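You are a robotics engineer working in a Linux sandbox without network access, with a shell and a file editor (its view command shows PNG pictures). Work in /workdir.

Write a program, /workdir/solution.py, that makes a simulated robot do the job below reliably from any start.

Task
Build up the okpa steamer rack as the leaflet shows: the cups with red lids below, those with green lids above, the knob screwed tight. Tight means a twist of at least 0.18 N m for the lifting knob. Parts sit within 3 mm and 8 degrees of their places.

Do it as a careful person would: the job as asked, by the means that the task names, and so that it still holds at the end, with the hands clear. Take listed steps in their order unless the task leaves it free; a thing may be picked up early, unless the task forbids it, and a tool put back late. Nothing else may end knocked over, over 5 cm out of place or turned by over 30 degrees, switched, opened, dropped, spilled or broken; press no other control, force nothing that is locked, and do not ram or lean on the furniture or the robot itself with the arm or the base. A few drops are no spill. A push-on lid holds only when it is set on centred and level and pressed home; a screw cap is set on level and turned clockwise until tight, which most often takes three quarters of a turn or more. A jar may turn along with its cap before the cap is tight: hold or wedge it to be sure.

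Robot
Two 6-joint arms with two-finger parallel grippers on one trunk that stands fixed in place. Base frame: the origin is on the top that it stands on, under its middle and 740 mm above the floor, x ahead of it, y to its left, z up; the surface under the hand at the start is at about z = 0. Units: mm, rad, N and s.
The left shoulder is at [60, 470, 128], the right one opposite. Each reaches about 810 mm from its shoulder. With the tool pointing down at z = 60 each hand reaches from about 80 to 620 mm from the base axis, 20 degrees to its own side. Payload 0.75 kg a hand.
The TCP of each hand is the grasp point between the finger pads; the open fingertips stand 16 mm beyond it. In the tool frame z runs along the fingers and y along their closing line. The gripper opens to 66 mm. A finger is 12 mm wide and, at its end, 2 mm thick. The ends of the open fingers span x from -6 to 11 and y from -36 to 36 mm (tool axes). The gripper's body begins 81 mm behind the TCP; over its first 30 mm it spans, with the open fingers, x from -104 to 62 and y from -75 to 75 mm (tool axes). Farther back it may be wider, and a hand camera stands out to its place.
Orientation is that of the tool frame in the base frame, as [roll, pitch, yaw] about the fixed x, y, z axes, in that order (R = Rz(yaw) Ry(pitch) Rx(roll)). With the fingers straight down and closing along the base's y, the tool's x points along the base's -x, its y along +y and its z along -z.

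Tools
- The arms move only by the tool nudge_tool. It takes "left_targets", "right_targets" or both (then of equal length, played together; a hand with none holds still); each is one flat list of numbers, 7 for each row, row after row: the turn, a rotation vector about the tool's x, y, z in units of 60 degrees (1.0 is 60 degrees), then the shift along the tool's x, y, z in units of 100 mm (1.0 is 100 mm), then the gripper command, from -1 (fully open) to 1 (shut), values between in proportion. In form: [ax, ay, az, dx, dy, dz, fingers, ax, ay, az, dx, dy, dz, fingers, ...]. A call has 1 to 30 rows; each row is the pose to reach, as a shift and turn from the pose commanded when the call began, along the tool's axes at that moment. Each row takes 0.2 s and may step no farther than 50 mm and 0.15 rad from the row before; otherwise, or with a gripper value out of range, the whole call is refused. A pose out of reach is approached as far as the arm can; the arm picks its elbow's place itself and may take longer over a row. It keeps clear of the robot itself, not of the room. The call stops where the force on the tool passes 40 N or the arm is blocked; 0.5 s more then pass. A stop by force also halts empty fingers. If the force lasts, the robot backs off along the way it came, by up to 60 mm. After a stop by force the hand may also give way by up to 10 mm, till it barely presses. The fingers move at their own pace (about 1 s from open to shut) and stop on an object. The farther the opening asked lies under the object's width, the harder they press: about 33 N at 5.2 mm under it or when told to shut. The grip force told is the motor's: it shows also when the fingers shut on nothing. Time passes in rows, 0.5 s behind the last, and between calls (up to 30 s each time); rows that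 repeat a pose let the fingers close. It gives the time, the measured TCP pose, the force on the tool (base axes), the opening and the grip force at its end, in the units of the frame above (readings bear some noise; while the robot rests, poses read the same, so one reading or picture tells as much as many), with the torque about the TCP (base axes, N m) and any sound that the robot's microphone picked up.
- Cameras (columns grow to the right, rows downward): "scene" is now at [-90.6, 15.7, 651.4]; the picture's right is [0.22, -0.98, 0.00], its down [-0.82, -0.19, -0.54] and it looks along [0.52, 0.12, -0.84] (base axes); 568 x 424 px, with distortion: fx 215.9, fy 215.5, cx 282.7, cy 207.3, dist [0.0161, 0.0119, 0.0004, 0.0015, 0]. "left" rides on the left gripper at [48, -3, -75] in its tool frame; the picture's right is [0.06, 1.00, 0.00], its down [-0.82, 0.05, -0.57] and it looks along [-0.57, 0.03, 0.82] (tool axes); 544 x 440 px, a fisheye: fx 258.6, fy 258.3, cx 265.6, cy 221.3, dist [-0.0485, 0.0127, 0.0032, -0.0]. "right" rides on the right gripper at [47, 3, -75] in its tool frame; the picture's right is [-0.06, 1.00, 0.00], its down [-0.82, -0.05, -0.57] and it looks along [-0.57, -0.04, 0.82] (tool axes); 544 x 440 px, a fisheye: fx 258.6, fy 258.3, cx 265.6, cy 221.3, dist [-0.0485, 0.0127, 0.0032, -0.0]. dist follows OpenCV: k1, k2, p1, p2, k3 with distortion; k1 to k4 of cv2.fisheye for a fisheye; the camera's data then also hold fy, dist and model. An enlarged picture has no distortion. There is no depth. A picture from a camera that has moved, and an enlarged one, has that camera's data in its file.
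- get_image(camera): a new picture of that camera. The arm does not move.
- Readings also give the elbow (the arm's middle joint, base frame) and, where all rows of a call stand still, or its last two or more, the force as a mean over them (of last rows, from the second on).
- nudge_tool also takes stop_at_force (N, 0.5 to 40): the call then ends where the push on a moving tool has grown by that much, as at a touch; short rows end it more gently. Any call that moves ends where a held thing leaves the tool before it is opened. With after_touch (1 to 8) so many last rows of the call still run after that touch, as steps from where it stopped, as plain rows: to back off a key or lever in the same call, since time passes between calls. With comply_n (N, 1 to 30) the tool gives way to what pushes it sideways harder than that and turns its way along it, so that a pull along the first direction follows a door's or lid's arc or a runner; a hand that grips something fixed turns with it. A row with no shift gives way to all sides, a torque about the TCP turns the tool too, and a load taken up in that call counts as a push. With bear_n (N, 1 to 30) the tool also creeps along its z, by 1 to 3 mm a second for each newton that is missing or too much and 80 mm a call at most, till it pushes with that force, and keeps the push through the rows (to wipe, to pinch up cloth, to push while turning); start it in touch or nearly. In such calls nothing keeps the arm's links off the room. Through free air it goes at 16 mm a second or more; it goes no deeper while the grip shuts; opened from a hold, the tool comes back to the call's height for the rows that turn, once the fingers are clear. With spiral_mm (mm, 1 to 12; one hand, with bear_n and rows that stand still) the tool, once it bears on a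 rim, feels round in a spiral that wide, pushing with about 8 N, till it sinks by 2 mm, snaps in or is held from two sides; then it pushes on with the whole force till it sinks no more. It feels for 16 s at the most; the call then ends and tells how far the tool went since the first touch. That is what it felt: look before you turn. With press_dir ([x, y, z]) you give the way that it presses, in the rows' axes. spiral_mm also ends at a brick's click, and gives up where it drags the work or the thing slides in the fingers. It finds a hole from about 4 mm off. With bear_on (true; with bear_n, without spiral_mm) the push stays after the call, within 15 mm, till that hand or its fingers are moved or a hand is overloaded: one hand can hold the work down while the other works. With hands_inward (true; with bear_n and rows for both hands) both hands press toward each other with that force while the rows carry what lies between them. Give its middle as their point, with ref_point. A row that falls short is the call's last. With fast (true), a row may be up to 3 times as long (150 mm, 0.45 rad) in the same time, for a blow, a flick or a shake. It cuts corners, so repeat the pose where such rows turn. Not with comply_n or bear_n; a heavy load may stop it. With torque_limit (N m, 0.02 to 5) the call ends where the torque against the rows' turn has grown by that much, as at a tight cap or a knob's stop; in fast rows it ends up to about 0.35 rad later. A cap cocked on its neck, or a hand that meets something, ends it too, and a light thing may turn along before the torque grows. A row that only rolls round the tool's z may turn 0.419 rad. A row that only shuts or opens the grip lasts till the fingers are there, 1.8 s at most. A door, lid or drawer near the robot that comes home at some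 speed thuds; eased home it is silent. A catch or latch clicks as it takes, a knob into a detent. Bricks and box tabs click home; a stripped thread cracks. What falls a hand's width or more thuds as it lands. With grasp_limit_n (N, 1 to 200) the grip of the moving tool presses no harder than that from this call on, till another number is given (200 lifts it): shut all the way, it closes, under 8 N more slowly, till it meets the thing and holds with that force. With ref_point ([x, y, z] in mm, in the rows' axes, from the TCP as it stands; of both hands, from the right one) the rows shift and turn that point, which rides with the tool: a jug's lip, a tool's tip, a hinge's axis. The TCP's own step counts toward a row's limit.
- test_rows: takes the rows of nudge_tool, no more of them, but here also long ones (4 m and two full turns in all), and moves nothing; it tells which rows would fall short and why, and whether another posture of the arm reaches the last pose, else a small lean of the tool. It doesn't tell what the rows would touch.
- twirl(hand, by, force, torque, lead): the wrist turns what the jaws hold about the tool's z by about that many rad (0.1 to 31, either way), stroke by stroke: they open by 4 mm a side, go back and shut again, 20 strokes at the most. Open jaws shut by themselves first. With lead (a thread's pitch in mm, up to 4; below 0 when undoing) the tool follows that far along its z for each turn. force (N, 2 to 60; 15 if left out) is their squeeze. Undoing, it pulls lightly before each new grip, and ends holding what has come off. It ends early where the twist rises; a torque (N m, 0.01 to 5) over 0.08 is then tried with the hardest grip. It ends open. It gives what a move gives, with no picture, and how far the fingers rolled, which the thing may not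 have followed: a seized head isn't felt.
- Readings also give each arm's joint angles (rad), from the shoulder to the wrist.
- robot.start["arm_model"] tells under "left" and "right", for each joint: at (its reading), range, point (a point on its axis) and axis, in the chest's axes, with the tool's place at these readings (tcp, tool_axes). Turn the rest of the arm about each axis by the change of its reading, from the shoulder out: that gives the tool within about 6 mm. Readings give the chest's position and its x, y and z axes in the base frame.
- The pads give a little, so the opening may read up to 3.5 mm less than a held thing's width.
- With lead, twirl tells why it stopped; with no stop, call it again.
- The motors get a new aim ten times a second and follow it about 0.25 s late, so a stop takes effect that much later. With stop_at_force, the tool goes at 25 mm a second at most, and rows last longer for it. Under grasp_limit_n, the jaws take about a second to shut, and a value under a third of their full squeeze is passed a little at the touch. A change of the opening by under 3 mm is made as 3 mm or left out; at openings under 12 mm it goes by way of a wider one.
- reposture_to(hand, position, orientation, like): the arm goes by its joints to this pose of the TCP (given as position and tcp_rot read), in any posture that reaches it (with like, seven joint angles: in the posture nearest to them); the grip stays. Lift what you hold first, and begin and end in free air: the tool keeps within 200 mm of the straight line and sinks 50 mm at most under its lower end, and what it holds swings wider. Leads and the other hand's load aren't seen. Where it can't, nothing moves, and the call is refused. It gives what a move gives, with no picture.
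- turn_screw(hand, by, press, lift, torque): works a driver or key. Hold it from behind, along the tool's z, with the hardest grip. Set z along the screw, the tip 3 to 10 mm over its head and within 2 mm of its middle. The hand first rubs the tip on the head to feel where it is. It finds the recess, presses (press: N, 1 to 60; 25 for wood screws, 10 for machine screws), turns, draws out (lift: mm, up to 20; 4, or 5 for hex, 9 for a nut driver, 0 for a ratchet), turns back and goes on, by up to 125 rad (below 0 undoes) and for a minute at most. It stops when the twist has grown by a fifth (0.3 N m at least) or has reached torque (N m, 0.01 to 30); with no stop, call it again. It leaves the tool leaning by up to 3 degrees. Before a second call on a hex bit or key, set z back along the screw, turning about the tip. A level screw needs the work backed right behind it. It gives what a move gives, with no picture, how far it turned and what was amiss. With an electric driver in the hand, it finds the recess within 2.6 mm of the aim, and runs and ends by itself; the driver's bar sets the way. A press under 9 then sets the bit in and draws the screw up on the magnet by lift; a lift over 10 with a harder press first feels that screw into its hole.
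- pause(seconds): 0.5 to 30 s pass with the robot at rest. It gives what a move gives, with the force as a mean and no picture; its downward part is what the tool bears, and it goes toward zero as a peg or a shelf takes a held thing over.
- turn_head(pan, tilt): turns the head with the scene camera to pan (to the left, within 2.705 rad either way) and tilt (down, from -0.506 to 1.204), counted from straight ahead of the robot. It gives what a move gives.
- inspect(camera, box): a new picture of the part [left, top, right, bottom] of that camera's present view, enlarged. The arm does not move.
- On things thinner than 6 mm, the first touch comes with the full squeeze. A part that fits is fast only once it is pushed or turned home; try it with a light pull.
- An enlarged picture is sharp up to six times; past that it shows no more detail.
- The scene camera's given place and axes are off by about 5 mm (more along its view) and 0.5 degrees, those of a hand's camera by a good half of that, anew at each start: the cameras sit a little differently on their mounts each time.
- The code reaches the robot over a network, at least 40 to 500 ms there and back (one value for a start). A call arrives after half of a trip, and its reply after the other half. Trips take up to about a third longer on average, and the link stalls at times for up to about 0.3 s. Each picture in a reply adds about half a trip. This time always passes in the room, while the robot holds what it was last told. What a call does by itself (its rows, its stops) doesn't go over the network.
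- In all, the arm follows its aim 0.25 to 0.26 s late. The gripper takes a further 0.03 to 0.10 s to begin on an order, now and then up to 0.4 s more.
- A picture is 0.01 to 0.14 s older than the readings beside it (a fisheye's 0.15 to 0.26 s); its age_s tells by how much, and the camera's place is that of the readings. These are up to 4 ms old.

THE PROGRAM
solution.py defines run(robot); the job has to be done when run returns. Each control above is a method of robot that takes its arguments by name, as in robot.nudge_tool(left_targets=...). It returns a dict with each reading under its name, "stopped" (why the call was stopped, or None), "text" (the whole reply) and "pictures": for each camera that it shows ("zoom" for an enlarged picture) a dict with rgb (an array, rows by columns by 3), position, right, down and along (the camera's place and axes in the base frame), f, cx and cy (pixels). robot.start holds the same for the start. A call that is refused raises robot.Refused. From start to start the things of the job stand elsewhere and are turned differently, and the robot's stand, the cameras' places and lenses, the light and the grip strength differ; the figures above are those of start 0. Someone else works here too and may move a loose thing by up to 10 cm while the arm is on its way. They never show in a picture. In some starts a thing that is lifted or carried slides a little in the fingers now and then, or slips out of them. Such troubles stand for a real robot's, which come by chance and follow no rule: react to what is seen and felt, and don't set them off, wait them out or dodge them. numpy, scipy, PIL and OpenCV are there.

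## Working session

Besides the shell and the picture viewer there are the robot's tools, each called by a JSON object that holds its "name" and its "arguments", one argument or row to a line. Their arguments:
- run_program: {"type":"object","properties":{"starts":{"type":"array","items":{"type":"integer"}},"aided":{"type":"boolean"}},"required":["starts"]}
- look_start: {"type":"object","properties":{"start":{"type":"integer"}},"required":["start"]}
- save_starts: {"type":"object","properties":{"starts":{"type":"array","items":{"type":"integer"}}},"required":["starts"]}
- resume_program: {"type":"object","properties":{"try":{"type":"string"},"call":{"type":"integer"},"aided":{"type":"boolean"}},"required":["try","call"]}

Start 0 reads:
time_s: 0.0
left_position: [334.0, 119.5, 267.4]
left_tcp_rot: [3.135, -0.007, 3.14]
left_ft_force: [-0.6, 0.3, -1.0]
left_ft_torque: [0.03, -0.02, 0.02]
left_grip_width: 66.0
left_grip_force: 0.0
left_joint angles: [0.906, 0.344, 0.0, 0.969, 0.003, 1.84, 0.904]
left_elbow: [156.9, 345.9, 391.0]
right_position: [306.0, -178.9, 282.6]
right_tcp_rot: [-3.135, -0.003, 3.138]
right_ft_force: [-0.6, -0.5, -1.0]
right_ft_torque: [0.04, 0.01, 0.01]
right_grip_width: 66.0
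right_grip_force: 0.0
right_joint angles: [0.869, 0.099, 0.0, 1.264, -0.002, 1.787, 0.873]
right_elbow: [118.0, -401.9, 421.2]
chest position: [0.2, 0.0, 128.0]
chest axes: [[1.0, 0.0004, 0.0], [-0.0004, 1.0, 0.0], [0.0, 0.0, 1.0]]
head pan, tilt: [0.223, 1.007]
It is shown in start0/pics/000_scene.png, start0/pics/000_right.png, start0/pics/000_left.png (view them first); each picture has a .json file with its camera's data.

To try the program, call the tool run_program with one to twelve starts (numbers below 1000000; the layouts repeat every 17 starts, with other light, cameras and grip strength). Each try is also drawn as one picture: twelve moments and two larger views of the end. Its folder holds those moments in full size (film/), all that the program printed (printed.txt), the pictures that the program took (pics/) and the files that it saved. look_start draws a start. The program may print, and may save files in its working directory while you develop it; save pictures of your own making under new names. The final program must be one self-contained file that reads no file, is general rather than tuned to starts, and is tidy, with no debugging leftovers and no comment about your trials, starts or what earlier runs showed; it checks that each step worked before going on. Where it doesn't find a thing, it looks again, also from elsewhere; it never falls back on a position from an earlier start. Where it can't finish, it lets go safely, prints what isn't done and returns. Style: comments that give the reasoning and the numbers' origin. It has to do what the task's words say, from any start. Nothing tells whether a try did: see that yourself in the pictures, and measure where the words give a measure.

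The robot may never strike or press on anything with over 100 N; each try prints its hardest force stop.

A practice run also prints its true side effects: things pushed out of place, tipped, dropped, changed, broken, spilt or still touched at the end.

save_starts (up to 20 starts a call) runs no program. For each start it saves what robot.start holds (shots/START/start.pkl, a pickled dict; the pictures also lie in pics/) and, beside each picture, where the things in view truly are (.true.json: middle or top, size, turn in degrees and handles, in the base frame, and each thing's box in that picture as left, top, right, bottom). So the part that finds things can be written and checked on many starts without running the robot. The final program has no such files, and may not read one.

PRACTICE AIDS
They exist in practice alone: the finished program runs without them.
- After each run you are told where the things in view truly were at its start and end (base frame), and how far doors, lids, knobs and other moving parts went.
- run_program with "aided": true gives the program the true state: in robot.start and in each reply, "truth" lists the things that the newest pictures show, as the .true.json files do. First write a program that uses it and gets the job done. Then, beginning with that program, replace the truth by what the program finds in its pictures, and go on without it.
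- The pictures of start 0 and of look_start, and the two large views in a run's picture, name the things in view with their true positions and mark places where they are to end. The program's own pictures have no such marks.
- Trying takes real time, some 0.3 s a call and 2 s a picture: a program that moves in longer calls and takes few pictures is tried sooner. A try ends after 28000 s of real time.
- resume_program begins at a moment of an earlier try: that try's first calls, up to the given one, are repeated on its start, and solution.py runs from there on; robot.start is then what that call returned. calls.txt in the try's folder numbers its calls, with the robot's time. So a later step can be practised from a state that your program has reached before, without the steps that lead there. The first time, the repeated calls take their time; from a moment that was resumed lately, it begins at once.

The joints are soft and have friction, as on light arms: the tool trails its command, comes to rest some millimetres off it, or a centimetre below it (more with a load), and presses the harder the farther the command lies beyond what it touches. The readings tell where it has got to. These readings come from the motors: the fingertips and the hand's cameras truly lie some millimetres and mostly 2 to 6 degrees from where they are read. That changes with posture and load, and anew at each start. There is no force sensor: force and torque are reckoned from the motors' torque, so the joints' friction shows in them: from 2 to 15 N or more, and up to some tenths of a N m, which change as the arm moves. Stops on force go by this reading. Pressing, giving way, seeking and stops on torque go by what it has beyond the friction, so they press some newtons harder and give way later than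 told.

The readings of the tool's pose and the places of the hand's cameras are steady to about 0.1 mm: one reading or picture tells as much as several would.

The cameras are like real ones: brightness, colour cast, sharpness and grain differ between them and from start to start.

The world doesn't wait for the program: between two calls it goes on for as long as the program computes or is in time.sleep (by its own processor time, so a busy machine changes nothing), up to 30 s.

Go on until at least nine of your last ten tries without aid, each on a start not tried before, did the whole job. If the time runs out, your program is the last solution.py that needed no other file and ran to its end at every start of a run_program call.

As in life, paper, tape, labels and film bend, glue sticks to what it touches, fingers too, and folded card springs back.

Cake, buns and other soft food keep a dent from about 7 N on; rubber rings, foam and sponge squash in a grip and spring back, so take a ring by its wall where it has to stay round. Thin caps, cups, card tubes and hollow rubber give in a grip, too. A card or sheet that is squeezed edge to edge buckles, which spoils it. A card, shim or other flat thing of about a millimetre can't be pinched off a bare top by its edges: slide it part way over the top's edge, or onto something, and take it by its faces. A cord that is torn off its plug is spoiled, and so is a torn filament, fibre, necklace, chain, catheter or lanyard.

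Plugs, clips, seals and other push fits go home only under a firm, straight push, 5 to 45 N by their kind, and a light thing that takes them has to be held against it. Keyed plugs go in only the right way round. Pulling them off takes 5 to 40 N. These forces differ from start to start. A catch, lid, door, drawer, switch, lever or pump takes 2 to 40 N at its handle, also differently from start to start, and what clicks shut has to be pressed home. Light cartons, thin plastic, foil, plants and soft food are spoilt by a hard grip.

```bash
cd /workdir; ls -laR . | head -50; for f in start0/pics/*.json; do echo $f; cat $f; echo; done; nproc; python3 -c "import cv2, numpy, scipy; print(cv2.__version__, numpy.__version__, scipy.__version__)"
```

```text
.:
total 16
drwxr-xr-x  4 agent agent 4096 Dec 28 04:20 .
drwxr-xr-x 22 root  root  4096 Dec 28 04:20 ..
drwxr-xr-x  2 agent agent 4096 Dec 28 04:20 pics
drwxr-xr-x  3 agent agent 4096 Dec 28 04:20 start0

./pics:
total 8
drwxr-xr-x 2 agent agent 4096 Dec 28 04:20 .
drwxr-xr-x 4 agent agent 4096 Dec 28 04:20 ..

./start0:
total 12
drwxr-xr-x 3 agent agent 4096 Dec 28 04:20 .
drwxr-xr-x 4 agent agent 4096 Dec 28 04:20 ..
drwxr-xr-x 2 agent agent 4096 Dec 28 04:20 pics

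./start0/pics:
total 1016
drwxr-xr-x 2 agent agent   4096 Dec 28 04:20 .
drwxr-xr-x 3 agent agent   4096 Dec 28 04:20 ..
-rw-r--r-- 1 agent agent    268 Jan  1  1970 000_left.json
-rw-r--r-- 1 agent agent 344602 Jan  1  1970 000_left.png
-rw-r--r-- 1 agent agent    271 Jan  1  1970 000_right.json
-rw-r--r-- 1 agent agent 303628 Jan  1  1970 000_right.png
-rw-r--r-- 1 agent agent    271 Jan  1  1970 000_scene.json
-rw-r--r-- 1 agent agent 361699 Jan  1  1970 000_scene.png
start0/pics/000_left.json
{"position": [287.2, 114.6, 342.8], "right": [-0.0584, 0.9983, 0.0067], "down": [0.821, 0.0443, 0.5692], "along": [0.5679, 0.0388, -0.8222], "f": 258.6, "cx": 265.6, "cy": 221.3, "fy": 258.3, "dist": [-0.0485, 0.0127, 0.0032, -0.0], "model": "fisheye", "age_s": 0.162}
start0/pics/000_right.json
{"position": [259.4, -176.3, 358.4], "right": [0.0633, 0.9979, -0.008], "down": [0.8184, -0.0473, 0.5727], "along": [0.5713, -0.0429, -0.8197], "f": 258.6, "cx": 265.6, "cy": 221.3, "fy": 258.3, "dist": [-0.0485, 0.0127, 0.0032, -0.0], "model": "fisheye", "age_s": 0.176}
start0/pics/000_scene.json
{"position": [-90.6, 15.7, 651.4], "right": [0.2217, -0.9751, 0.0], "down": [-0.8238, -0.1873, -0.5351], "along": [0.5217, 0.1186, -0.8448], "f": 215.9, "cx": 282.7, "cy": 207.3, "fy": 215.5, "dist": [0.0161, 0.0119, 0.0004, 0.0015, 0], "model": "radial", "age_s": 0.033}
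2
4.12.0 2.3.5 1.16.1
```

View /workdir/start0/pics/000_scene.png

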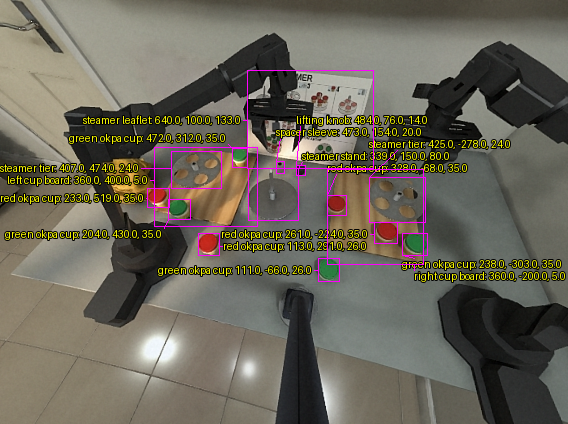

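View /workdir/start0/pics/000_right.png

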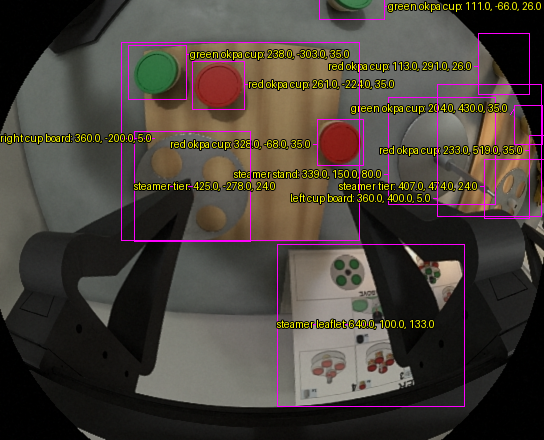

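View /workdir/start0/pics/000_left.png

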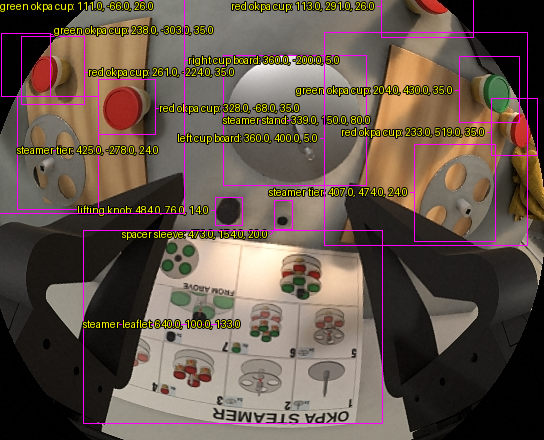

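{"name": "save_starts", "arguments": {
  "starts": [0,1,2,3,4,5,6,7,8,9,10,11,12,13,14,15,16]
}}

```text
shots/0: start.pkl, pics/000_scene.true.json, pics/000_right.true.json, pics/000_left.true.json
shots/1: start.pkl, pics/000_scene.true.json, pics/000_right.true.json, pics/000_left.true.json
shots/2: start.pkl, pics/000_scene.true.json, pics/000_right.true.json, pics/000_left.true.json
shots/3: start.pkl, pics/000_scene.true.json, pics/000_right.true.json, pics/000_left.true.json
shots/4: start.pkl, pics/000_scene.true.json, pics/000_right.true.json, pics/000_left.true.json
shots/5: start.pkl, pics/000_scene.true.json, pics/000_right.true.json, pics/000_left.true.json
shots/6: start.pkl, pics/000_scene.true.json, pics/000_right.true.json, pics/000_left.true.json
shots/7: start.pkl, pics/000_scene.true.json, pics/000_right.true.json, pics/000_left.true.json
shots/8: start.pkl, pics/000_scene.true.json, pics/000_right.true.json, pics/000_left.true.json
shots/9: start.pkl, pics/000_scene.true.json, pics/000_right.true.json, pics/000_left.true.json
shots/10: start.pkl, pics/000_scene.true.json, pics/000_right.true.json, pics/000_left.true.json
shots/11: start.pkl, pics/000_scene.true.json, pics/000_right.true.json, pics/000_left.true.json
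shots/12: start.pkl, pics/000_scene.true.json, pics/000_right.true.json, pics/000_left.true.json
shots/13: start.pkl, pics/000_scene.true.json, pics/000_right.true.json, pics/000_left.true.json
shots/14: start.pkl, pics/000_scene.true.json, pics/000_right.true.json, pics/000_left.true.json
shots/15: start.pkl, pics/000_scene.true.json, pics/000_right.true.json, pics/000_left.true.json
shots/16: start.pkl, pics/000_scene.true.json, pics/000_right.true.json, pics/000_left.true.json
```

```bash
cd /workdir; ls -R shots/0; cat shots/0/pics/000_scene.true.json; echo; python3 -c "
import pickle
d=pickle.load(open('shots/0/start.pkl','rb'))
for k,v in d.items():
    if k=='pictures':
        for c,p in v.items(): print(c,{a:(b.shape if hasattr(b,'shape') and b.ndim>1 else b) for a,b in p.items()})
    else: print(k,':',v)
"
```

```text
shots/0:
pics
start.pkl

shots/0/pics:
000_left.json
000_left.png
000_left.true.json
000_right.json
000_right.png
000_right.true.json
000_scene.json
000_scene.png
000_scene.true.json
{"time_s": 0.0, "things": [{"name": "steamer stand", "centre": [339.0, 150.0, 80.0], "size": [180.0, 180.0, 159.0], "yaw": 90.0, "tilt": 0, "foot_top_z": [0.0, 159.0], "box": [248, 168, 298, 220]}, {"name": "steamer tier", "centre": [407.0, 474.0, 24.0], "size": [186.0, 186.0, 30.0], "yaw": 85.0, "tilt": 0, "foot_top_z": [9.0, 39.0], "box": [171, 151, 221, 188]}, {"name": "red okpa cup", "centre": [113.0, 291.0, 26.0], "size": [57.0, 57.0, 52.0], "yaw": -158.0, "tilt": 0, "foot_top_z": [0.0, 52.0], "box": [198, 233, 219, 255]}, {"name": "red okpa cup", "centre": [261.0, -224.0, 35.0], "size": [57.0, 57.0, 52.0], "yaw": 100.0, "tilt": 0, "foot_top_z": [9.0, 61.0], "box": [374, 222, 397, 243]}, {"name": "red okpa cup", "centre": [233.0, 519.0, 35.0], "size": [57.0, 57.0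, 52.0], "yaw": -72.0, "tilt": 0, "foot_top_z": [9.0, 61.0], "box": [147, 188, 169, 207]}, {"name": "red okpa cup", "centre": [328.0, -68.0, 35.0], "size": [57.0, 57.0, 52.0], "yaw": 79.0, "tilt": 0, "foot_top_z": [9.0, 61.0], "box": [327, 195, 346, 215]}, {"name": "steamer tier", "centre": [425.0, -278.0, 24.0], "size": [186.0, 186.0, 30.0], "yaw": -102.0, "tilt": 0, "foot_top_z": [9.0, 39.0], "box": [369, 177, 425, 222]}, {"name": "green okpa cup", "centre": [238.0, -303.0, 35.0], "size": [57.0, 57.0, 52.0], "yaw": 90.0, "tilt": 0, "foot_top_z": [9.0, 61.0], "box": [402, 233, 427, 255]}, {"name": "green okpa cup", "centre": [204.0, 430.0, 35.0], "size": [57.0, 57.0, 52.0], "yaw": 5.0, "tilt": 0, "foot_top_z": [9.0, 61.0], "box": [168, 199, 190, 219]}, {"name": "green okpa cup", "centre": [111.0, -66.0, 26.0], "size": [57.0, 57.0, 52.0], "yaw": 134.0, "tilt": 0, "foot_top_z": [0.0, 52.0], "box": [318, 258, 339, 281]}, {"name": "green okpa cup", "centre": [472.0, 312.0, 35.0], "size": [57.0, 57.0, 52.0], "yaw": 75.0, "tilt": 0, "foot_top_z": [9.0, 61.0], "box": [232, 148, 247, 167]}, {"name": "spacer sleeve", "centre": [473.0, 154.0, 20.0], "size": [26.0, 26.0, 40.0], "yaw": 31.0, "tilt": 0, "foot_top_z": [0.0, 40.0], "box": [276, 161, 284, 173]}, {"name": "lifting knob", "centre": [484.0, 76.0, 14.0], "size": [36.0, 34.0, 28.0], "yaw": 10.0, "tilt": 0, "foot_top_z": [0.0, 28.0], "box": [296, 165, 305, 175]}, {"name": "right cup board", "centre": [360.0, -200.0, 5.0], "size": [280.0, 320.0, 9.0], "yaw": -90.0, "tilt": 0, "foot_top_z": [0.0, 9.0], "box": [327, 169, 423, 264]}, {"name": "steamer leaflet", "centre": [640.0, 100.0, 133.0], "size": [420.0, 193.0, 265.0], "yaw": -90.0, "tilt": 0, "foot_top_z": [0.0, 265.0], "box": [247, 70, 373, 168]}, {"name": "left cup board",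 "centre": [360.0, 400.0, 5.0], "size": [280.0, 320.0, 9.0], "yaw": -90.0, "tilt": 0, "foot_top_z": [0.0, 9.0], "box": [154, 147, 257, 226]}]}
stopped : None
text : time_s: 0.0
left_position: [334.0, 119.5, 267.4]
left_tcp_rot: [3.135, -0.007, 3.14]
left_ft_force: [-0.6, 0.3, -1.0]
left_ft_torque: [0.03, -0.02, 0.02]
left_grip_width: 66.0
left_grip_force: 0.0
left_joint angles: [0.906, 0.344, 0.0, 0.969, 0.003, 1.84, 0.904]
left_elbow: [156.9, 345.9, 391.0]
right_position: [306.0, -178.9, 282.6]
right_tcp_rot: [-3.135, -0.003, 3.138]
right_ft_force: [-0.6, -0.5, -1.0]
right_ft_torque: [0.04, 0.01, 0.01]
right_grip_width: 66.0
right_grip_force: 0.0
right_joint angles: [0.869, 0.099, 0.0, 1.264, -0.002, 1.787, 0.873]
right_elbow: [118.0, -401.9, 421.2]
chest position: [0.2, 0.0, 128.0]
chest axes: [[1.0, 0.0004, 0.0], [-0.0004, 1.0, 0.0], [0.0, 0.0, 1.0]]
head pan, tilt: [0.223, 1.007]
time_s : 0.0
left_position : [334.0, 119.5, 267.4]
left_tcp_rot : [3.135, -0.007, 3.14]
left_ft_force : [-0.6, 0.3, -1.0]
left_ft_torque : [0.03, -0.02, 0.02]
left_grip_width : 66.0
left_grip_force : 0.0
left_joint angles : [0.906, 0.344, 0.0, 0.969, 0.003, 1.84, 0.904]
left_elbow : [156.9, 345.9, 391.0]
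right_position : [306.0, -178.9, 282.6]
right_tcp_rot : [-3.135, -0.003, 3.138]
right_ft_force : [-0.6, -0.5, -1.0]
right_ft_torque : [0.04, 0.01, 0.01]
right_grip_width : 66.0
right_grip_force : 0.0
right_joint angles : [0.869, 0.099, 0.0, 1.264, -0.002, 1.787, 0.873]
right_elbow : [118.0, -401.9, 421.2]
chest position : [0.2, 0.0, 128.0]
chest axes : [[1.0, 0.0004, 0.0], [-0.0004, 1.0, 0.0], [0.0, 0.0, 1.0]]
head pan, tilt : [0.223, 1.007]
scene {'position': array([-90.6,  15.7, 651.4]), 'right': array([ 0.2217, -0.9751,  0.    ]), 'down': array([-0.8238, -0.1873, -0.5351]), 'along': array([ 0.5217,  0.1186, -0.8448]), 'f': 215.9, 'cx': 282.7, 'cy': 207.3, 'fy': 215.5, 'dist': array([0.0161, 0.0119, 0.0004, 0.0015, 0.    ]), 'model': 'radial', 'age_s': 0.033, 'rgb': (424, 568, 3)}
right {'position': array([ 259.4, -176.3,  358.4]), 'right': array([ 0.0633,  0.9979, -0.008 ]), 'down': array([ 0.8184, -0.0473,  0.5727]), 'along': array([ 0.5713, -0.0429, -0.8197]), 'f': 258.6, 'cx': 265.6, 'cy': 221.3, 'fy': 258.3, 'dist': array([-0.0485,  0.0127,  0.0032, -0.    ]), 'model': 'fisheye', 'age_s': 0.176, 'rgb': (440, 544, 3)}
left {'position': array([287.2, 114.6, 342.8]), 'right': array([-0.0584,  0.9983,  0.0067]), 'down': array([0.821 , 0.0443, 0.5692]), 'along': array([ 0.5679,  0.0388, -0.8222]), 'f': 258.6, 'cx': 265.6, 'cy': 221.3, 'fy': 258.3, 'dist': array([-0.0485,  0.0127,  0.0032, -0.    ]), 'model': 'fisheye', 'age_s': 0.162, 'rgb': (440, 544, 3)}
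arm_model : {'left': {'at': [0.90617, 0.34313, 0.0, 0.96953, 0.00297, 1.8394, 0.90373], 'range': [[-3.05433, 3.05433], [-1.81514, 1.22173], [0.0, 0.0], [0.03491, 3.10669], [-3.05433, 3.05433], [-1.8326, 2.19911], [-3.05433, 3.05433]], 'point': [[60.0, 470.0, -48.0], [60.0, 470.0, 0.0], [60.0, 470.0, 0.0], [156.8, 346.4, 262.5], [276.1, 194.2, 313.6], [335.7, 118.1, 339.1], [334.8, 118.8, 234.4]], 'axis': [[0.0, 0.0, -1.0], [0.7872, 0.6167, 0.0], [0.0, 0.0, 0.0], [0.7872, 0.6167, 0.0], [-0.5963, 0.7611, -0.2554], [0.7877, 0.6161, -0.0029], [0.0086, -0.0063, 0.9999]], 'slides': [False, False, False, False, False, False, False], 'tcp': [334.1, 119.4, 139.4], 'tool_axes': [[-1.0, 0.0024, 0.0078], [0.0025, 1.0, 0.0063], [-0.0078, 0.0063, -1.0]]}, 'right': {'at': [0.86987, 0.09983, 0.0, 1.26379, -0.0014, 1.78687, 0.87319], 'range': [[-3.05433, 3.05433], [-1.81514, 1.22173], [0.0, 0.0], [0.03491, 3.10669], [-3.05433, 3.05433], [-1.8326, 2.19911], [-3.05433, 3.05433]], 'point': [[60.0, -470.0, -48.0], [60.0, -470.0, 0.0], [60.0, -470.0, 0.0], [117.5, -401.9, 292.6], [243.7, -252.3, 333.8], [306.8, -177.5, 354.3], [306.4, -178.3, 249.6]], 'axis': [[0.0, 0.0, 1.0], [-0.7642, 0.645, 0.0], [0.0, 0.0, 0.0], [-0.7642, 0.645, 0.0], [0.6312, 0.7479, 0.2057], [-0.764, 0.6452, -0.0013], [-0.0047, -0.0076, -1.0]], 'slides': [False, False, False, False, False, False, False], 'tcp': [306.0, -179.0, 154.6], 'tool_axes': [[-1.0, 0.0045, 0.0038], [0.0045, 1.0, -0.0076], [-0.0039, -0.0076, -1.0]]}}
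```

```bash
cd /workdir; python3 -c "
import json,pickle
for s in range(17):
    th={}
    for c in ['scene','left','right']:
        for t in json.load(open(f'shots/{s}/pics/000_{c}.true.json'))['things']:
            th[(t['name'],tuple(t['centre']))]=t
    d=pickle.load(open(f'shots/{s}/start.pkl','rb'))
    print('--',s,d['left_position'],d['right_position'],d['head pan, tilt'],d['chest position'],d['pictures']['scene']['position'],d['pictures']['scene']['f'],d['pictures']['left']['f'])
    for k in sorted(th):
        t=th[k]; print('  ',t['name'],t['centre'],t['size'],t['yaw'],t['tilt'],t['foot_top_z'], {a:b for a,b in t.items() if a not in ('name','centre','size','yaw','tilt','foot_top_z','box')} or '')
"
python3 -c "
from PIL import Image
im=Image.new('RGB',(568*3,424*3))
for i in range(9): im.paste(Image.open(f'/workdir/shots/{i}/pics/000_scene.png'),(568*(i%3),424*(i//3)))
im.save('/tmp/a.png')
im=Image.new('RGB',(568*3,424*3))
for i in range(8): im.paste(Image.open(f'/workdir/shots/{i+9}/pics/000_scene.png'),(568*(i%3),424*(i//3)))
im.save('/tmp/b.png')
"
```

```text
-- 0 [334.0, 119.5, 267.4] [306.0, -178.9, 282.6] [0.223, 1.007] [0.2, 0.0, 128.0] [-90.6  15.7 651.4] 215.9 258.6
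   green okpa cup [111.0, -66.0, 26.0] [57.0, 57.0, 52.0] 134.0 0 [0.0, 52.0] 
   green okpa cup [204.0, 430.0, 35.0] [57.0, 57.0, 52.0] 5.0 0 [9.0, 61.0] 
   green okpa cup [238.0, -303.0, 35.0] [57.0, 57.0, 52.0] 90.0 0 [9.0, 61.0] 
   green okpa cup [472.0, 312.0, 35.0] [57.0, 57.0, 52.0] 75.0 0 [9.0, 61.0] 
   left cup board [360.0, 400.0, 5.0] [280.0, 320.0, 9.0] -90.0 0 [0.0, 9.0] 
   lifting knob [484.0, 76.0, 14.0] [36.0, 34.0, 28.0] 10.0 0 [0.0, 28.0] 
   red okpa cup [113.0, 291.0, 26.0] [57.0, 57.0, 52.0] -158.0 0 [0.0, 52.0] 
   red okpa cup [233.0, 519.0, 35.0] [57.0, 57.0, 52.0] -72.0 0 [9.0, 61.0] 
   red okpa cup [261.0, -224.0, 35.0] [57.0, 57.0, 52.0] 100.0 0 [9.0, 61.0] 
   red okpa cup [328.0, -68.0, 35.0] [57.0, 57.0, 52.0] 79.0 0 [9.0, 61.0] 
   right cup board [360.0, -200.0, 5.0] [280.0, 320.0, 9.0] -90.0 0 [0.0, 9.0] 
   spacer sleeve [473.0, 154.0, 20.0] [26.0, 26.0, 40.0] 31.0 0 [0.0, 40.0] 
   steamer leaflet [640.0, 100.0, 133.0] [420.0, 193.0, 265.0] -90.0 0 [0.0, 265.0] 
   steamer stand [339.0, 150.0, 80.0] [180.0, 180.0, 159.0] 90.0 0 [0.0, 159.0] 
   steamer tier [407.0, 474.0, 24.0] [186.0, 186.0, 30.0] 85.0 0 [9.0, 39.0] 
   steamer tier [425.0, -278.0, 24.0] [186.0, 186.0, 30.0] -102.0 0 [9.0, 39.0] 
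-- 1 [394.7, 611.6, 202.0] [319.0, -270.6, 302.2] [0.054, 1.094] [-0.0, 0.1, 128.0] [-94.9   3.5 645.3] 290.0 258.6
   green okpa cup [234.0, -110.0, 35.0] [57.0, 57.0, 52.0] 26.0 2 [8.0, 62.0] 
   green okpa cup [251.0, -337.0, 35.0] [57.0, 57.0, 52.0] 130.0 0 [9.0, 61.0] 
   green okpa cup [271.0, 356.0, 35.0] [57.0, 57.0, 52.0] -178.0 0 [9.0, 61.0] 
   green okpa cup [397.0, 226.0, 35.0] [57.0, 57.0, 52.0] 85.0 0 [9.0, 61.0] 
   left cup board [360.0, 350.0, 5.0] [280.0, 320.0, 9.0] -90.0 0 [0.0, 9.0] 
   lifting knob [387.0, -163.0, 23.0] [36.0, 34.0, 28.0] -96.0 0 [9.0, 37.0] 
   red okpa cup [87.0, 333.0, 26.0] [57.0, 57.0, 52.0] -81.0 0 [0.0, 52.0] 
   red okpa cup [115.0, 219.0, 26.0] [57.0, 57.0, 52.0] 32.0 0 [0.0, 52.0] 
   red okpa cup [248.0, -199.0, 35.0] [57.0, 57.0, 52.0] 171.0 0 [9.0, 61.0] 
   red okpa cup [488.0, -35.0, 26.0] [57.0, 57.0, 52.0] -78.0 0 [0.0, 52.0] 
   right cup board [354.0, -251.0, 5.0] [280.0, 320.0, 9.0] -90.0 0 [0.0, 9.0] 
   spacer sleeve [475.0, 269.0, 29.0] [26.0, 26.0, 40.0] -175.0 0 [9.0, 49.0] 
   steamer stand [336.0, 68.0, 80.0] [180.0, 180.0, 159.0] -82.0 0 [0.0, 159.0] 
   steamer tier [414.0, -372.0, 24.0] [186.0, 186.0, 30.0] -175.0 0 [9.0, 39.0] 
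   steamer tier [414.0, 421.0, 24.0] [186.0, 186.0, 30.0] 89.0 0 [9.0, 39.0] Traceback (most recent call last):
  File "<string>", line 11, in <module>
    t=th[k]; print('  ',t['name'],t['centre'],t['size'],t['yaw'],t['tilt'],t['foot_top_z'], {a:b for a,b in t.items() if a not in ('name','centre','size','yaw','tilt','foot_top_z','box')} or '')
                                              ~^^^^^^^^
KeyError: 'size'
```

View /tmp/a.png

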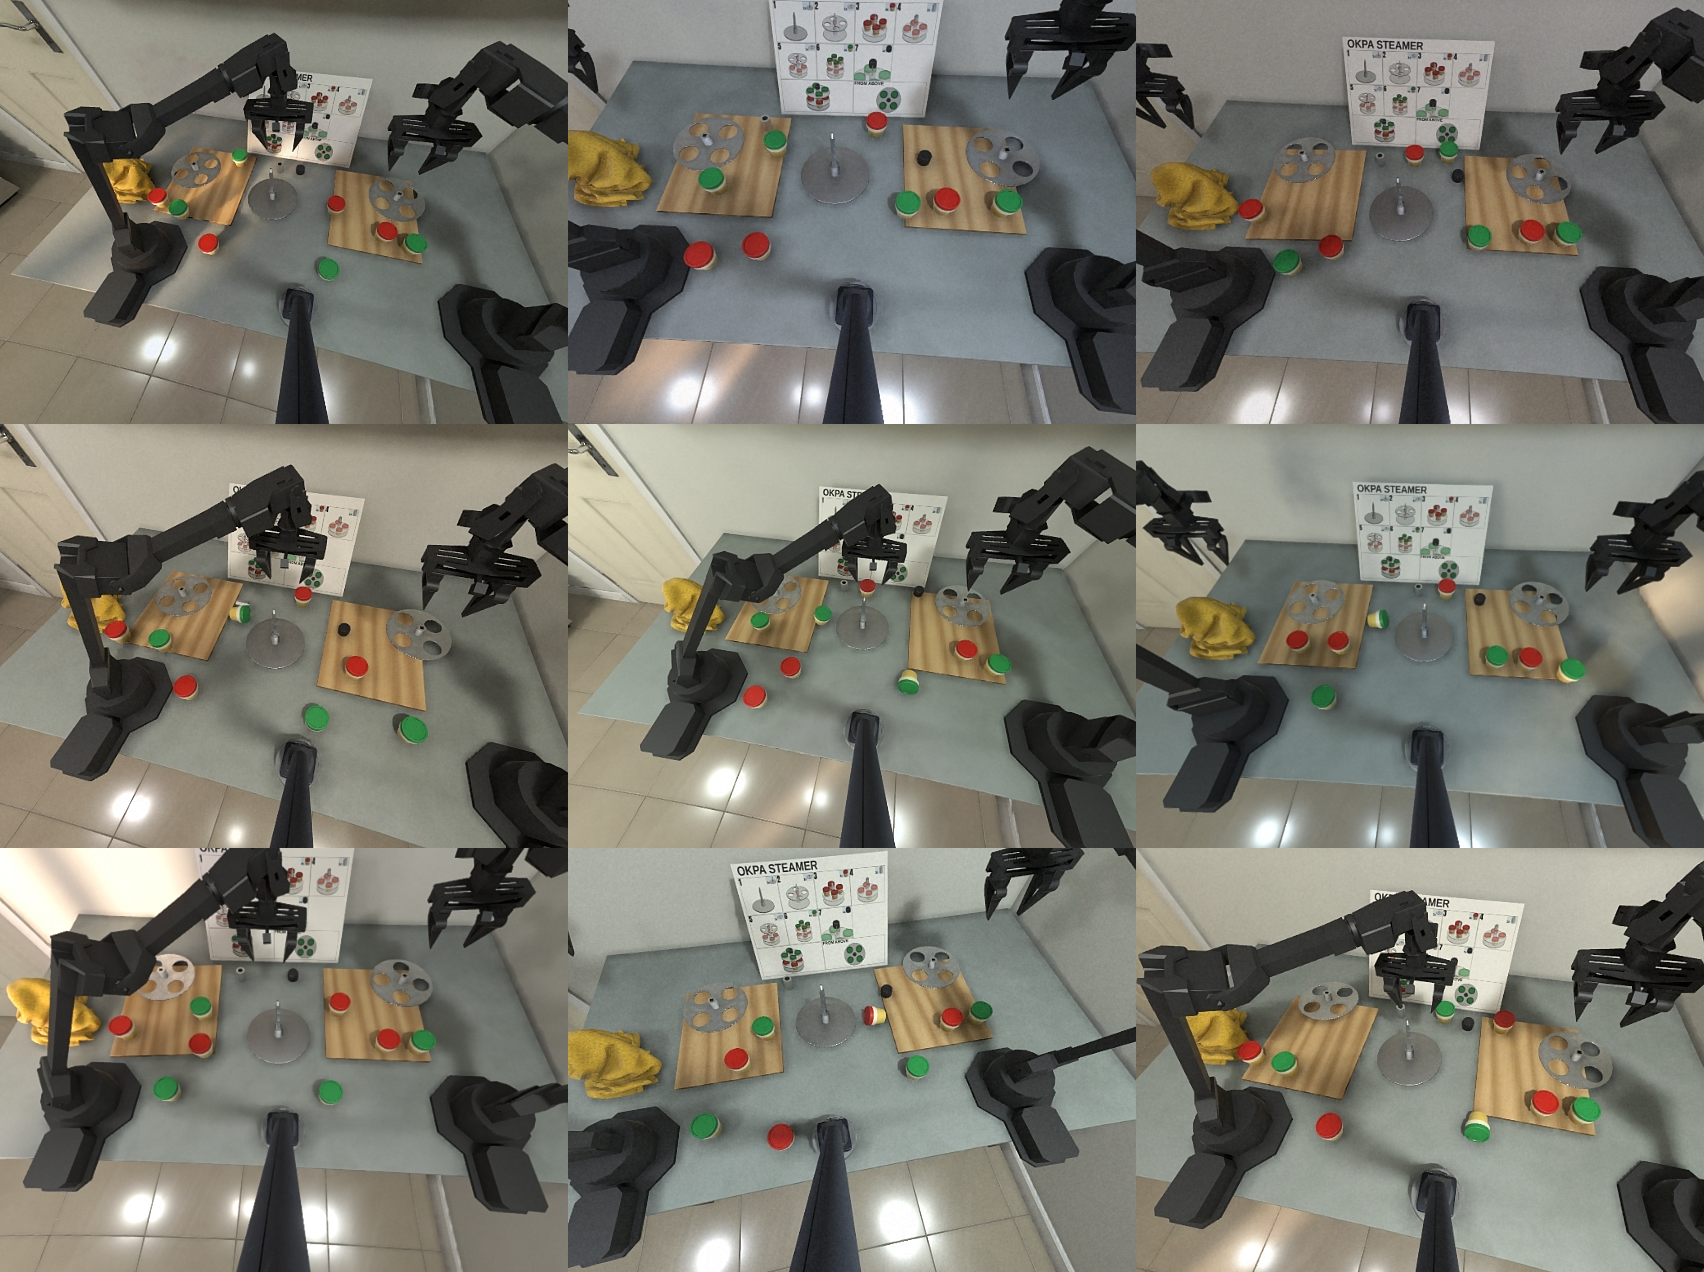

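View /tmp/b.png

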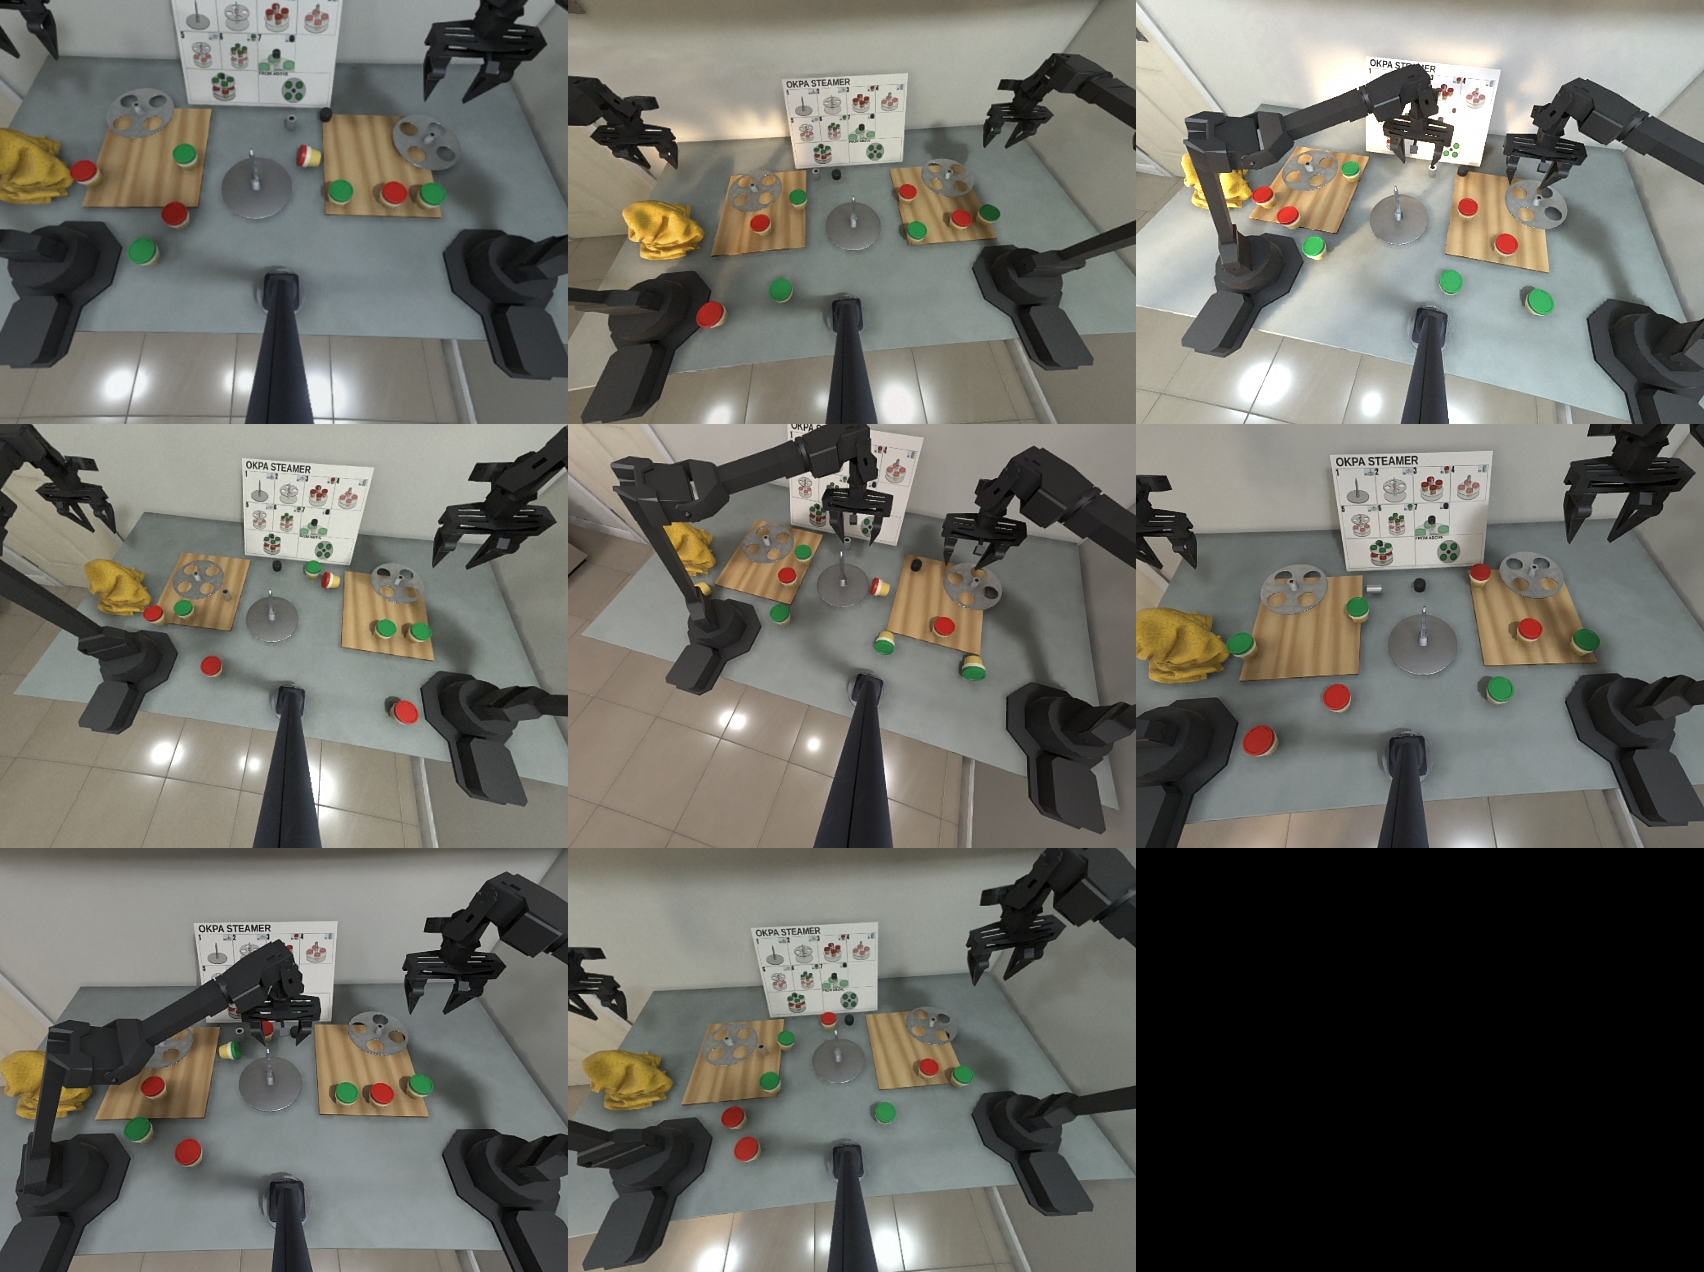

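```bash
cd /workdir; python3 -c "
import json,pickle
for s in range(17):
    th={}
    for c in ['scene','left','right']:
        for t in json.load(open(f'shots/{s}/pics/000_{c}.true.json'))['things']:
            th[(t['name'],tuple(t.get('centre',t.get('top',[]))))]=t
    d=pickle.load(open(f'shots/{s}/start.pkl','rb'))
    print('--',s,d['left_position'],d['right_position'],d['head pan, tilt'],d['pictures']['scene']['f'],d['pictures']['left']['f'])
    for k in sorted(th):
        t=th[k]
        if 'leaflet' in t['name'] and s>2: continue
        if 'size' not in t:
            if s<3: print(t)
            continue
        n=t['name'].replace(' okpa cup','').replace('steamer ','').replace('lifting ','').replace('spacer ','').replace(' cup board','B')
        print('  ',n,[int(v) for v in t['centre']],int(t['yaw']),('TILT %d %s %s'%(t['tilt'],t['size'],t['foot_top_z']) if t['tilt'] else ''), {a:b for a,b in t.items() if a not in ('name','centre','size','yaw','tilt','foot_top_z','box')} or '',end=';')
    print()
"
```

```text
-- 0 [334.0, 119.5, 267.4] [306.0, -178.9, 282.6] [0.223, 1.007] 215.9 258.6
   green [111, -66, 26] 134  ;   green [204, 430, 35] 5  ;   green [238, -303, 35] 90  ;   green [472, 312, 35] 75  ;   leftB [360, 400, 5] -90  ;   knob [484, 76, 14] 10  ;   red [113, 291, 26] -158  ;   red [233, 519, 35] -72  ;   red [261, -224, 35] 100  ;   red [328, -68, 35] 79  ;   rightB [360, -200, 5] -90  ;   sleeve [473, 154, 20] 31  ;   leaflet [640, 100, 133] -90  ;   stand [339, 150, 80] 90  ;   tier [407, 474, 24] 85  ;   tier [425, -278, 24] -102  ;
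-- 1 [394.7, 611.6, 202.0] [319.0, -270.6, 302.2] [0.054, 1.094] 290.0 258.6
   green [234, -110, 35] 26 TILT 2 [57.0, 57.0, 52.0] [8.0, 62.0] ;   green [251, -337, 35] 130  ;   green [271, 356, 35] -178  ;   green [397, 226, 35] 85  ;   leftB [360, 350, 5] -90  ;   knob [387, -163, 23] -96  ;   red [87, 333, 26] -81  ;   red [115, 219, 26] 32  ;   red [248, -199, 35] 171  ;   red [488, -35, 26] -78  ;   rightB [354, -251, 5] -90  ;   sleeve [475, 269, 29] -175  ;   stand [336, 68, 80] -82  ;   tier [414, -372, 24] -175  ;   tier [414, 421, 24] 89  ;{'name': 'yellow t-shirt', 'centre': [300.0, 644.0, 35.0], 'corners': [[215.0, 682.0, 10.0], [232.0, 536.0, 4.0], [400.0, 616.0, 6.0], [363.0, 746.0, 8.0]], 'top_z': 127.0, 'own_corners': [[295.0, 563.0, 2.0], [277.0, 639.0, 1.0], [398.0, 660.0, 1.0], [227.0, 583.0, 3.0]], 'lies_open': 0.17, 'neck': [353.0, 736.0, 2.0]}

-- 2 [393.4, 615.4, 205.9] [303.2, -288.5, 269.6] [0.061, 1.025] 268.5 258.6
   green [118, 328, 26] -85  ;   green [205, -130, 35] 128  ;   green [227, -349, 35] 90  ;   green [501, -56, 26] -90  ;   leftB [351, 341, 5] -88  ;   knob [423, -86, 14] -46  ;   red [162, 233, 26] 119  ;   red [228, -261, 35] 130  ;   red [250, 460, 35] 62  ;   red [481, 48, 26] -66  ;   rightB [350, -247, 5] -90  ;   sleeve [468, 153, 20] 5  ;   stand [293, 74, 80] 3  ;   tier [432, -328, 24] 26  ;   tier [466, 395, 24] -84  ;{'name': 'yellow t-shirt', 'centre': [300.0, 644.0, 35.0], 'corners': [[215.0, 682.0, 10.0], [232.0, 536.0, 4.0], [400.0, 616.0, 6.0], [363.0, 746.0, 8.0]], 'top_z': 127.0, 'own_corners': [[295.0, 563.0, 2.0], [277.0, 639.0, 1.0], [398.0, 660.0, 1.0], [227.0, 583.0, 3.0]], 'lies_open': 0.17, 'neck': [353.0, 736.0, 2.0]}

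-- 3 [335.0, 116.6, 263.3] [291.5, -201.8, 296.5] [0.243, 0.97] 253.6 258.6
   green [103, -23, 26] 113  ;   green [133, -242, 26] 129  ;   green [213, 450, 35] 58  ;   green [373, 270, 25] -179 TILT 75 [57.0, 57.0, 52.0] [-13.0, 63.0] ;   leftB [360, 450, 5] -90  ;   knob [393, -60, 23] 149  ;   red [101, 317, 26] -3  ;   red [211, 587, 35] 1  ;   red [259, -102, 35] -155  ;   red [489, 88, 26] 173  ;   rightB [360, -150, 5] -90  ;   sleeve [426, 279, 13] 0 TILT 90 [26.0, 26.0, 40.0] [-5.0, 31.0] ;   stand [311, 136, 80] 25  ;   tier [418, 490, 24] -90  ;   tier [443, -281, 24] 174  ;
-- 4 [352.2, 39.4, 214.2] [287.3, -207.4, 296.2] [0.183, 1.011] 222.6 258.6
   green [152, -110, 25] -99 TILT 75 [57.0, 57.0, 52.0] [-13.0, 63.0] ;   green [238, -353, 35] 90  ;   green [265, 377, 35] 63  ;   green [330, 190, 30] 33 TILT 16 [57.0, 57.0, 52.0] [-5.0, 66.0] ;   leftB [360, 350, 5] -90  ;   knob [507, -134, 23] 110  ;   red [32, 301, 26] -176  ;   red [130, 233, 26] 121  ;   red [270, -268, 35] 149  ;   red [483, 55, 26] -9  ;   rightB [360, -250, 5] -90  ;   sleeve [489, 143, 20] -111  ;   stand [330, 50, 80] -90  ;   tier [418, 390, 24] -90  ;   tier [479, -290, 24] -5  ;
-- 5 [403.1, 589.7, 202.0] [315.1, -366.1, 254.4] [0.051, 0.99] 254.0 258.6
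   green [103, 263, 26] 91  ;   green [211, -366, 35] 149  ;   green [238, -177, 35] 170  ;   green [359, 167, 25] 3 TILT 75 [57.0, 57.0, 52.0] [-13.0, 63.0] ;   leftB [360, 350, 5] -90  ;   knob [461, -153, 23] -94  ;   red [238, -265, 35] 130  ;   red [256, 375, 35] 170  ;   red [259, 260, 35] 30  ;   red [493, -44, 26] -97  ;   rightB [360, -250, 5] -90  ;   sleeve [491, 50, 20] 0  ;   stand [323, 22, 80] -105  ;   tier [434, 389, 24] 167  ;   tier [467, -346, 24] -25  ;
-- 6 [351.9, 44.1, 215.1] [360.8, -326.3, 256.5] [0.047, 1.127] 256.2 258.6
   green [85, 284, 26] 80  ;   green [92, -111, 26] -44  ;   green [238, -353, 35] 90  ;   green [322, 240, 35] -146  ;   leftB [350, 346, 5] -86  ;   knob [481, -13, 14] 110  ;   red [205, 220, 35] -25  ;   red [238, -265, 35] 130  ;   red [249, 438, 35] -176  ;   red [352, -146, 35] 21  ;   rightB [360, -250, 5] -90  ;   sleeve [469, 148, 20] -48  ;   stand [268, 22, 80] 4  ;   tier [461, 390, 24] 92  ;   tier [469, -350, 24] 126  ;
-- 7 [396.6, 469.6, 292.0] [355.7, -434.4, 296.5] [-0.185, 1.101] 259.0 258.6
   green [79, 289, 26] 94  ;   green [136, -237, 26] 48  ;   green [267, -460, 35] 58  ;   green [324, 147, 35] -150  ;   leftB [360, 250, 5] -90  ;   knob [409, -225, 23] -126  ;   red [23, 119, 26] 49  ;   red [235, 216, 35] -68  ;   red [260, -372, 35] 11  ;   red [323, -168, 25] 172 TILT 75 [57.0, 57.0, 52.0] [-18.0, 69.0] ;   rightB [360, -350, 5] -90  ;   sleeve [498, 72, 20] -76  ;   stand [346, -25, 80] 157  ;   tier [454, 297, 24] 2  ;   tier [496, -401, 24] -101  ;
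-- 8 [337.3, 109.0, 216.8] [280.7, -216.7, 302.5] [0.199, 0.969] 277.7 258.6
   green [163, -71, 25] 95 TILT 75 [57.0, 57.0, 52.0] [-18.0, 69.0] ;   green [225, 431, 35] 162  ;   green [238, -303, 35] 90  ;   green [495, 54, 26] -85  ;   leftB [336, 405, 5] -91  ;   knob [477, -20, 14] 160  ;   red [91, 258, 26] 162  ;   red [238, -215, 35] 130  ;   red [241, 535, 35] -50  ;   red [479, -117, 35] 55  ;   rightB [360, -200, 5] -90  ;   sleeve [484, 188, 20] -42  ;   stand [333, 128, 80] 104  ;   tier [412, -316, 24] -4  ;   tier [499, 429, 24] 7 TILT 5 [186.0, 186.0, 30.0] [-1.0, 49.0] ;
-- 9 [396.4, 469.8, 275.8] [308.4, -283.1, 279.6] [0.026, 1.115] 285.9 258.6
   green [81, 299, 26] -96  ;   green [230, -347, 35] 89  ;   green [233, -135, 35] 164  ;   green [329, 248, 35] -149  ;   leftB [363, 352, 5] -89  ;   knob [498, -116, 23] 149  ;   red [170, 246, 26] 46  ;   red [231, -259, 35] 129  ;   red [273, 478, 35] 149  ;   red [348, -65, 25] 179 TILT 75 [57.0, 57.0, 52.0] [-13.0, 63.0] ;   rightB [353, -245, 5] -91  ;   sleeve [466, -19, 20] 60  ;   stand [269, 69, 80] 27  ;   tier [419, -391, 24] 95 TILT 5 [186.0, 186.0, 30.0] [-1.0, 48.0] ;   tier [504, 416, 24] 2  ;
-- 10 [396.2, 469.9, 204.9] [396.1, -470.6, 204.7] [-0.077, 0.986] 227.2 258.6
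   green [75, 167, 26] 152  ;   green [211, -223, 35] -95  ;   green [252, -459, 35] -115  ;   green [365, 134, 35] -30  ;   leftB [365, 256, 5] -89  ;   knob [489, 4, 14] -97  ;   red [33, 331, 26] 79  ;   red [240, -367, 35] -142  ;   red [276, 244, 35] -113  ;   red [356, -228, 35] 2  ;   rightB [347, -340, 5] -90  ;   sleeve [489, 77, 20] 175  ;   stand [274, -39, 80] 4  ;   tier [444, 298, 24] -180  ;   tier [445, -404, 24] -12  ;
-- 11 [340.2, 99.6, 216.2] [319.7, -154.5, 217.0] [0.19, 0.977] 249.3 258.6
   green [107, -245, 26] 24  ;   green [112, -34, 26] -1  ;   green [135, 338, 26] 176  ;   green [412, 333, 35] 83  ;   leftB [360, 450, 5] -90  ;   knob [506, -28, 23] -68  ;   red [207, 445, 35] 96  ;   red [238, -165, 35] 130  ;   red [260, 553, 35] -15  ;   red [336, -55, 35] -119  ;   rightB [360, -150, 5] -90  ;   sleeve [484, 73, 20] 156  ;   stand [290, 144, 80] -64  ;   tier [418, 490, 24] -90  ;   tier [425, -267, 24] 103  ;
-- 12 [389.8, 623.3, 201.4] [293.8, -298.1, 299.9] [0.143, 1.093] 214.1 258.6
   green [238, 379, 35] 130  ;   green [258, -262, 35] -175  ;   green [261, -363, 35] 149  ;   green [482, -22, 26] -22  ;   leftB [360, 365, 5] -90  ;   knob [499, 116, 14] 27  ;   red [20, -296, 26] 34  ;   red [66, 237, 26] 124  ;   red [204, 465, 35] 103  ;   red [444, -90, 25] -176 TILT 75 [57.0, 57.0, 52.0] [-13.0, 63.0] ;   rightB [354, -281, 5] -91  ;   sleeve [325, 266, 29] 6  ;   stand [271, 96, 80] 176  ;   tier [396, 396, 24] 93  ;   tier [485, -334, 24] 95  ;
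-- 13 [331.9, 124.2, 217.1] [328.3, -133.0, 216.6] [0.288, 1.15] 222.6 258.6
   green [144, 312, 26] -174  ;   green [151, -267, 26] -146 TILT 75 [57.0, 57.0, 52.0] [-13.0, 64.0] ;   green [154, -16, 25] -117 TILT 75 [57.0, 57.0, 52.0] [-18.0, 69.0] ;   green [380, 328, 35] 93  ;   leftB [360, 450, 5] -90  ;   knob [464, -53, 23] -39  ;   red [152, 603, 25] 16 TILT 75 [57.0, 57.0, 52.0] [-13.0, 63.0] ;   red [238, -165, 35] 130  ;   red [275, 341, 35] -50  ;   red [334, 45, 25] -165 TILT 75 [57.0, 57.0, 52.0] [-18.0, 69.0] ;   rightB [360, -150, 5] -90  ;   sleeve [490, 205, 20] -113  ;   stand [328, 171, 80] 166  ;   tier [418, 490, 24] -90  ;   tier [443, -248, 24] -59  ;
-- 14 [395.5, 469.7, 204.6] [273.8, -316.9, 344.5] [-0.066, 0.998] 290.6 258.6
   green [126, -212, 26] -110  ;   green [233, -442, 35] 88  ;   green [274, 382, 35] -11  ;   green [366, 112, 35] 40  ;   leftB [360, 250, 5] -90  ;   knob [466, -57, 14] 9  ;   red [51, 294, 26] -108  ;   red [130, 148, 26] 23  ;   red [273, -316, 35] -119  ;   red [469, -228, 35] -173  ;   rightB [358, -343, 5] -92  ;   sleeve [460, 75, 13] -2 TILT 90 [26.0, 26.0, 40.0] [-1.0, 27.0] ;   stand [278, -52, 80] 86  ;   tier [479, 303, 24] -93  ;   tier [494, -395, 24] 88  ;
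-- 15 [290.2, 12.7, 215.5] [305.8, -285.5, 288.8] [-0.014, 0.925] 267.5 258.6
   green [158, 351, 26] -103  ;   green [242, -157, 35] 168  ;   green [264, -350, 35] 124  ;   green [404, 163, 25] 180 TILT 75 [57.0, 57.0, 52.0] [-13.0, 63.0] ;   leftB [360, 350, 5] -90  ;   knob [488, -38, 14] -126  ;   red [101, 221, 26] 45  ;   red [238, -245, 35] 128  ;   red [268, 343, 35] -140  ;   red [475, 61, 26] -18  ;   rightB [361, -235, 5] -92  ;   sleeve [472, 138, 20] 141  ;   stand [307, 40, 80] 86  ;   tier [448, 381, 24] 175  ;   tier [485, -301, 24] -65  ;
-- 16 [398.1, 603.5, 201.2] [300.5, -338.9, 329.2] [-0.091, 0.983] 222.5 258.6
   green [114, -113, 26] -82  ;   green [206, -361, 35] -124  ;   green [236, 214, 35] 153  ;   green [398, 183, 30] -105 TILT 16 [57.0, 57.0, 52.0] [-4.0, 65.0] ;   leftB [366, 344, 5] -89  ;   knob [494, -44, 14] -124  ;   red [53, 252, 26] -119  ;   red [139, 303, 26] -3  ;   red [241, -267, 35] 131  ;   red [478, 33, 26] 95  ;   rightB [363, -251, 5] -89  ;   sleeve [370, 258, 29] 133  ;   stand [325, 7, 80] -91  ;   tier [424, 384, 24] -89  ;   tier [445, -346, 24] 161  ;
```

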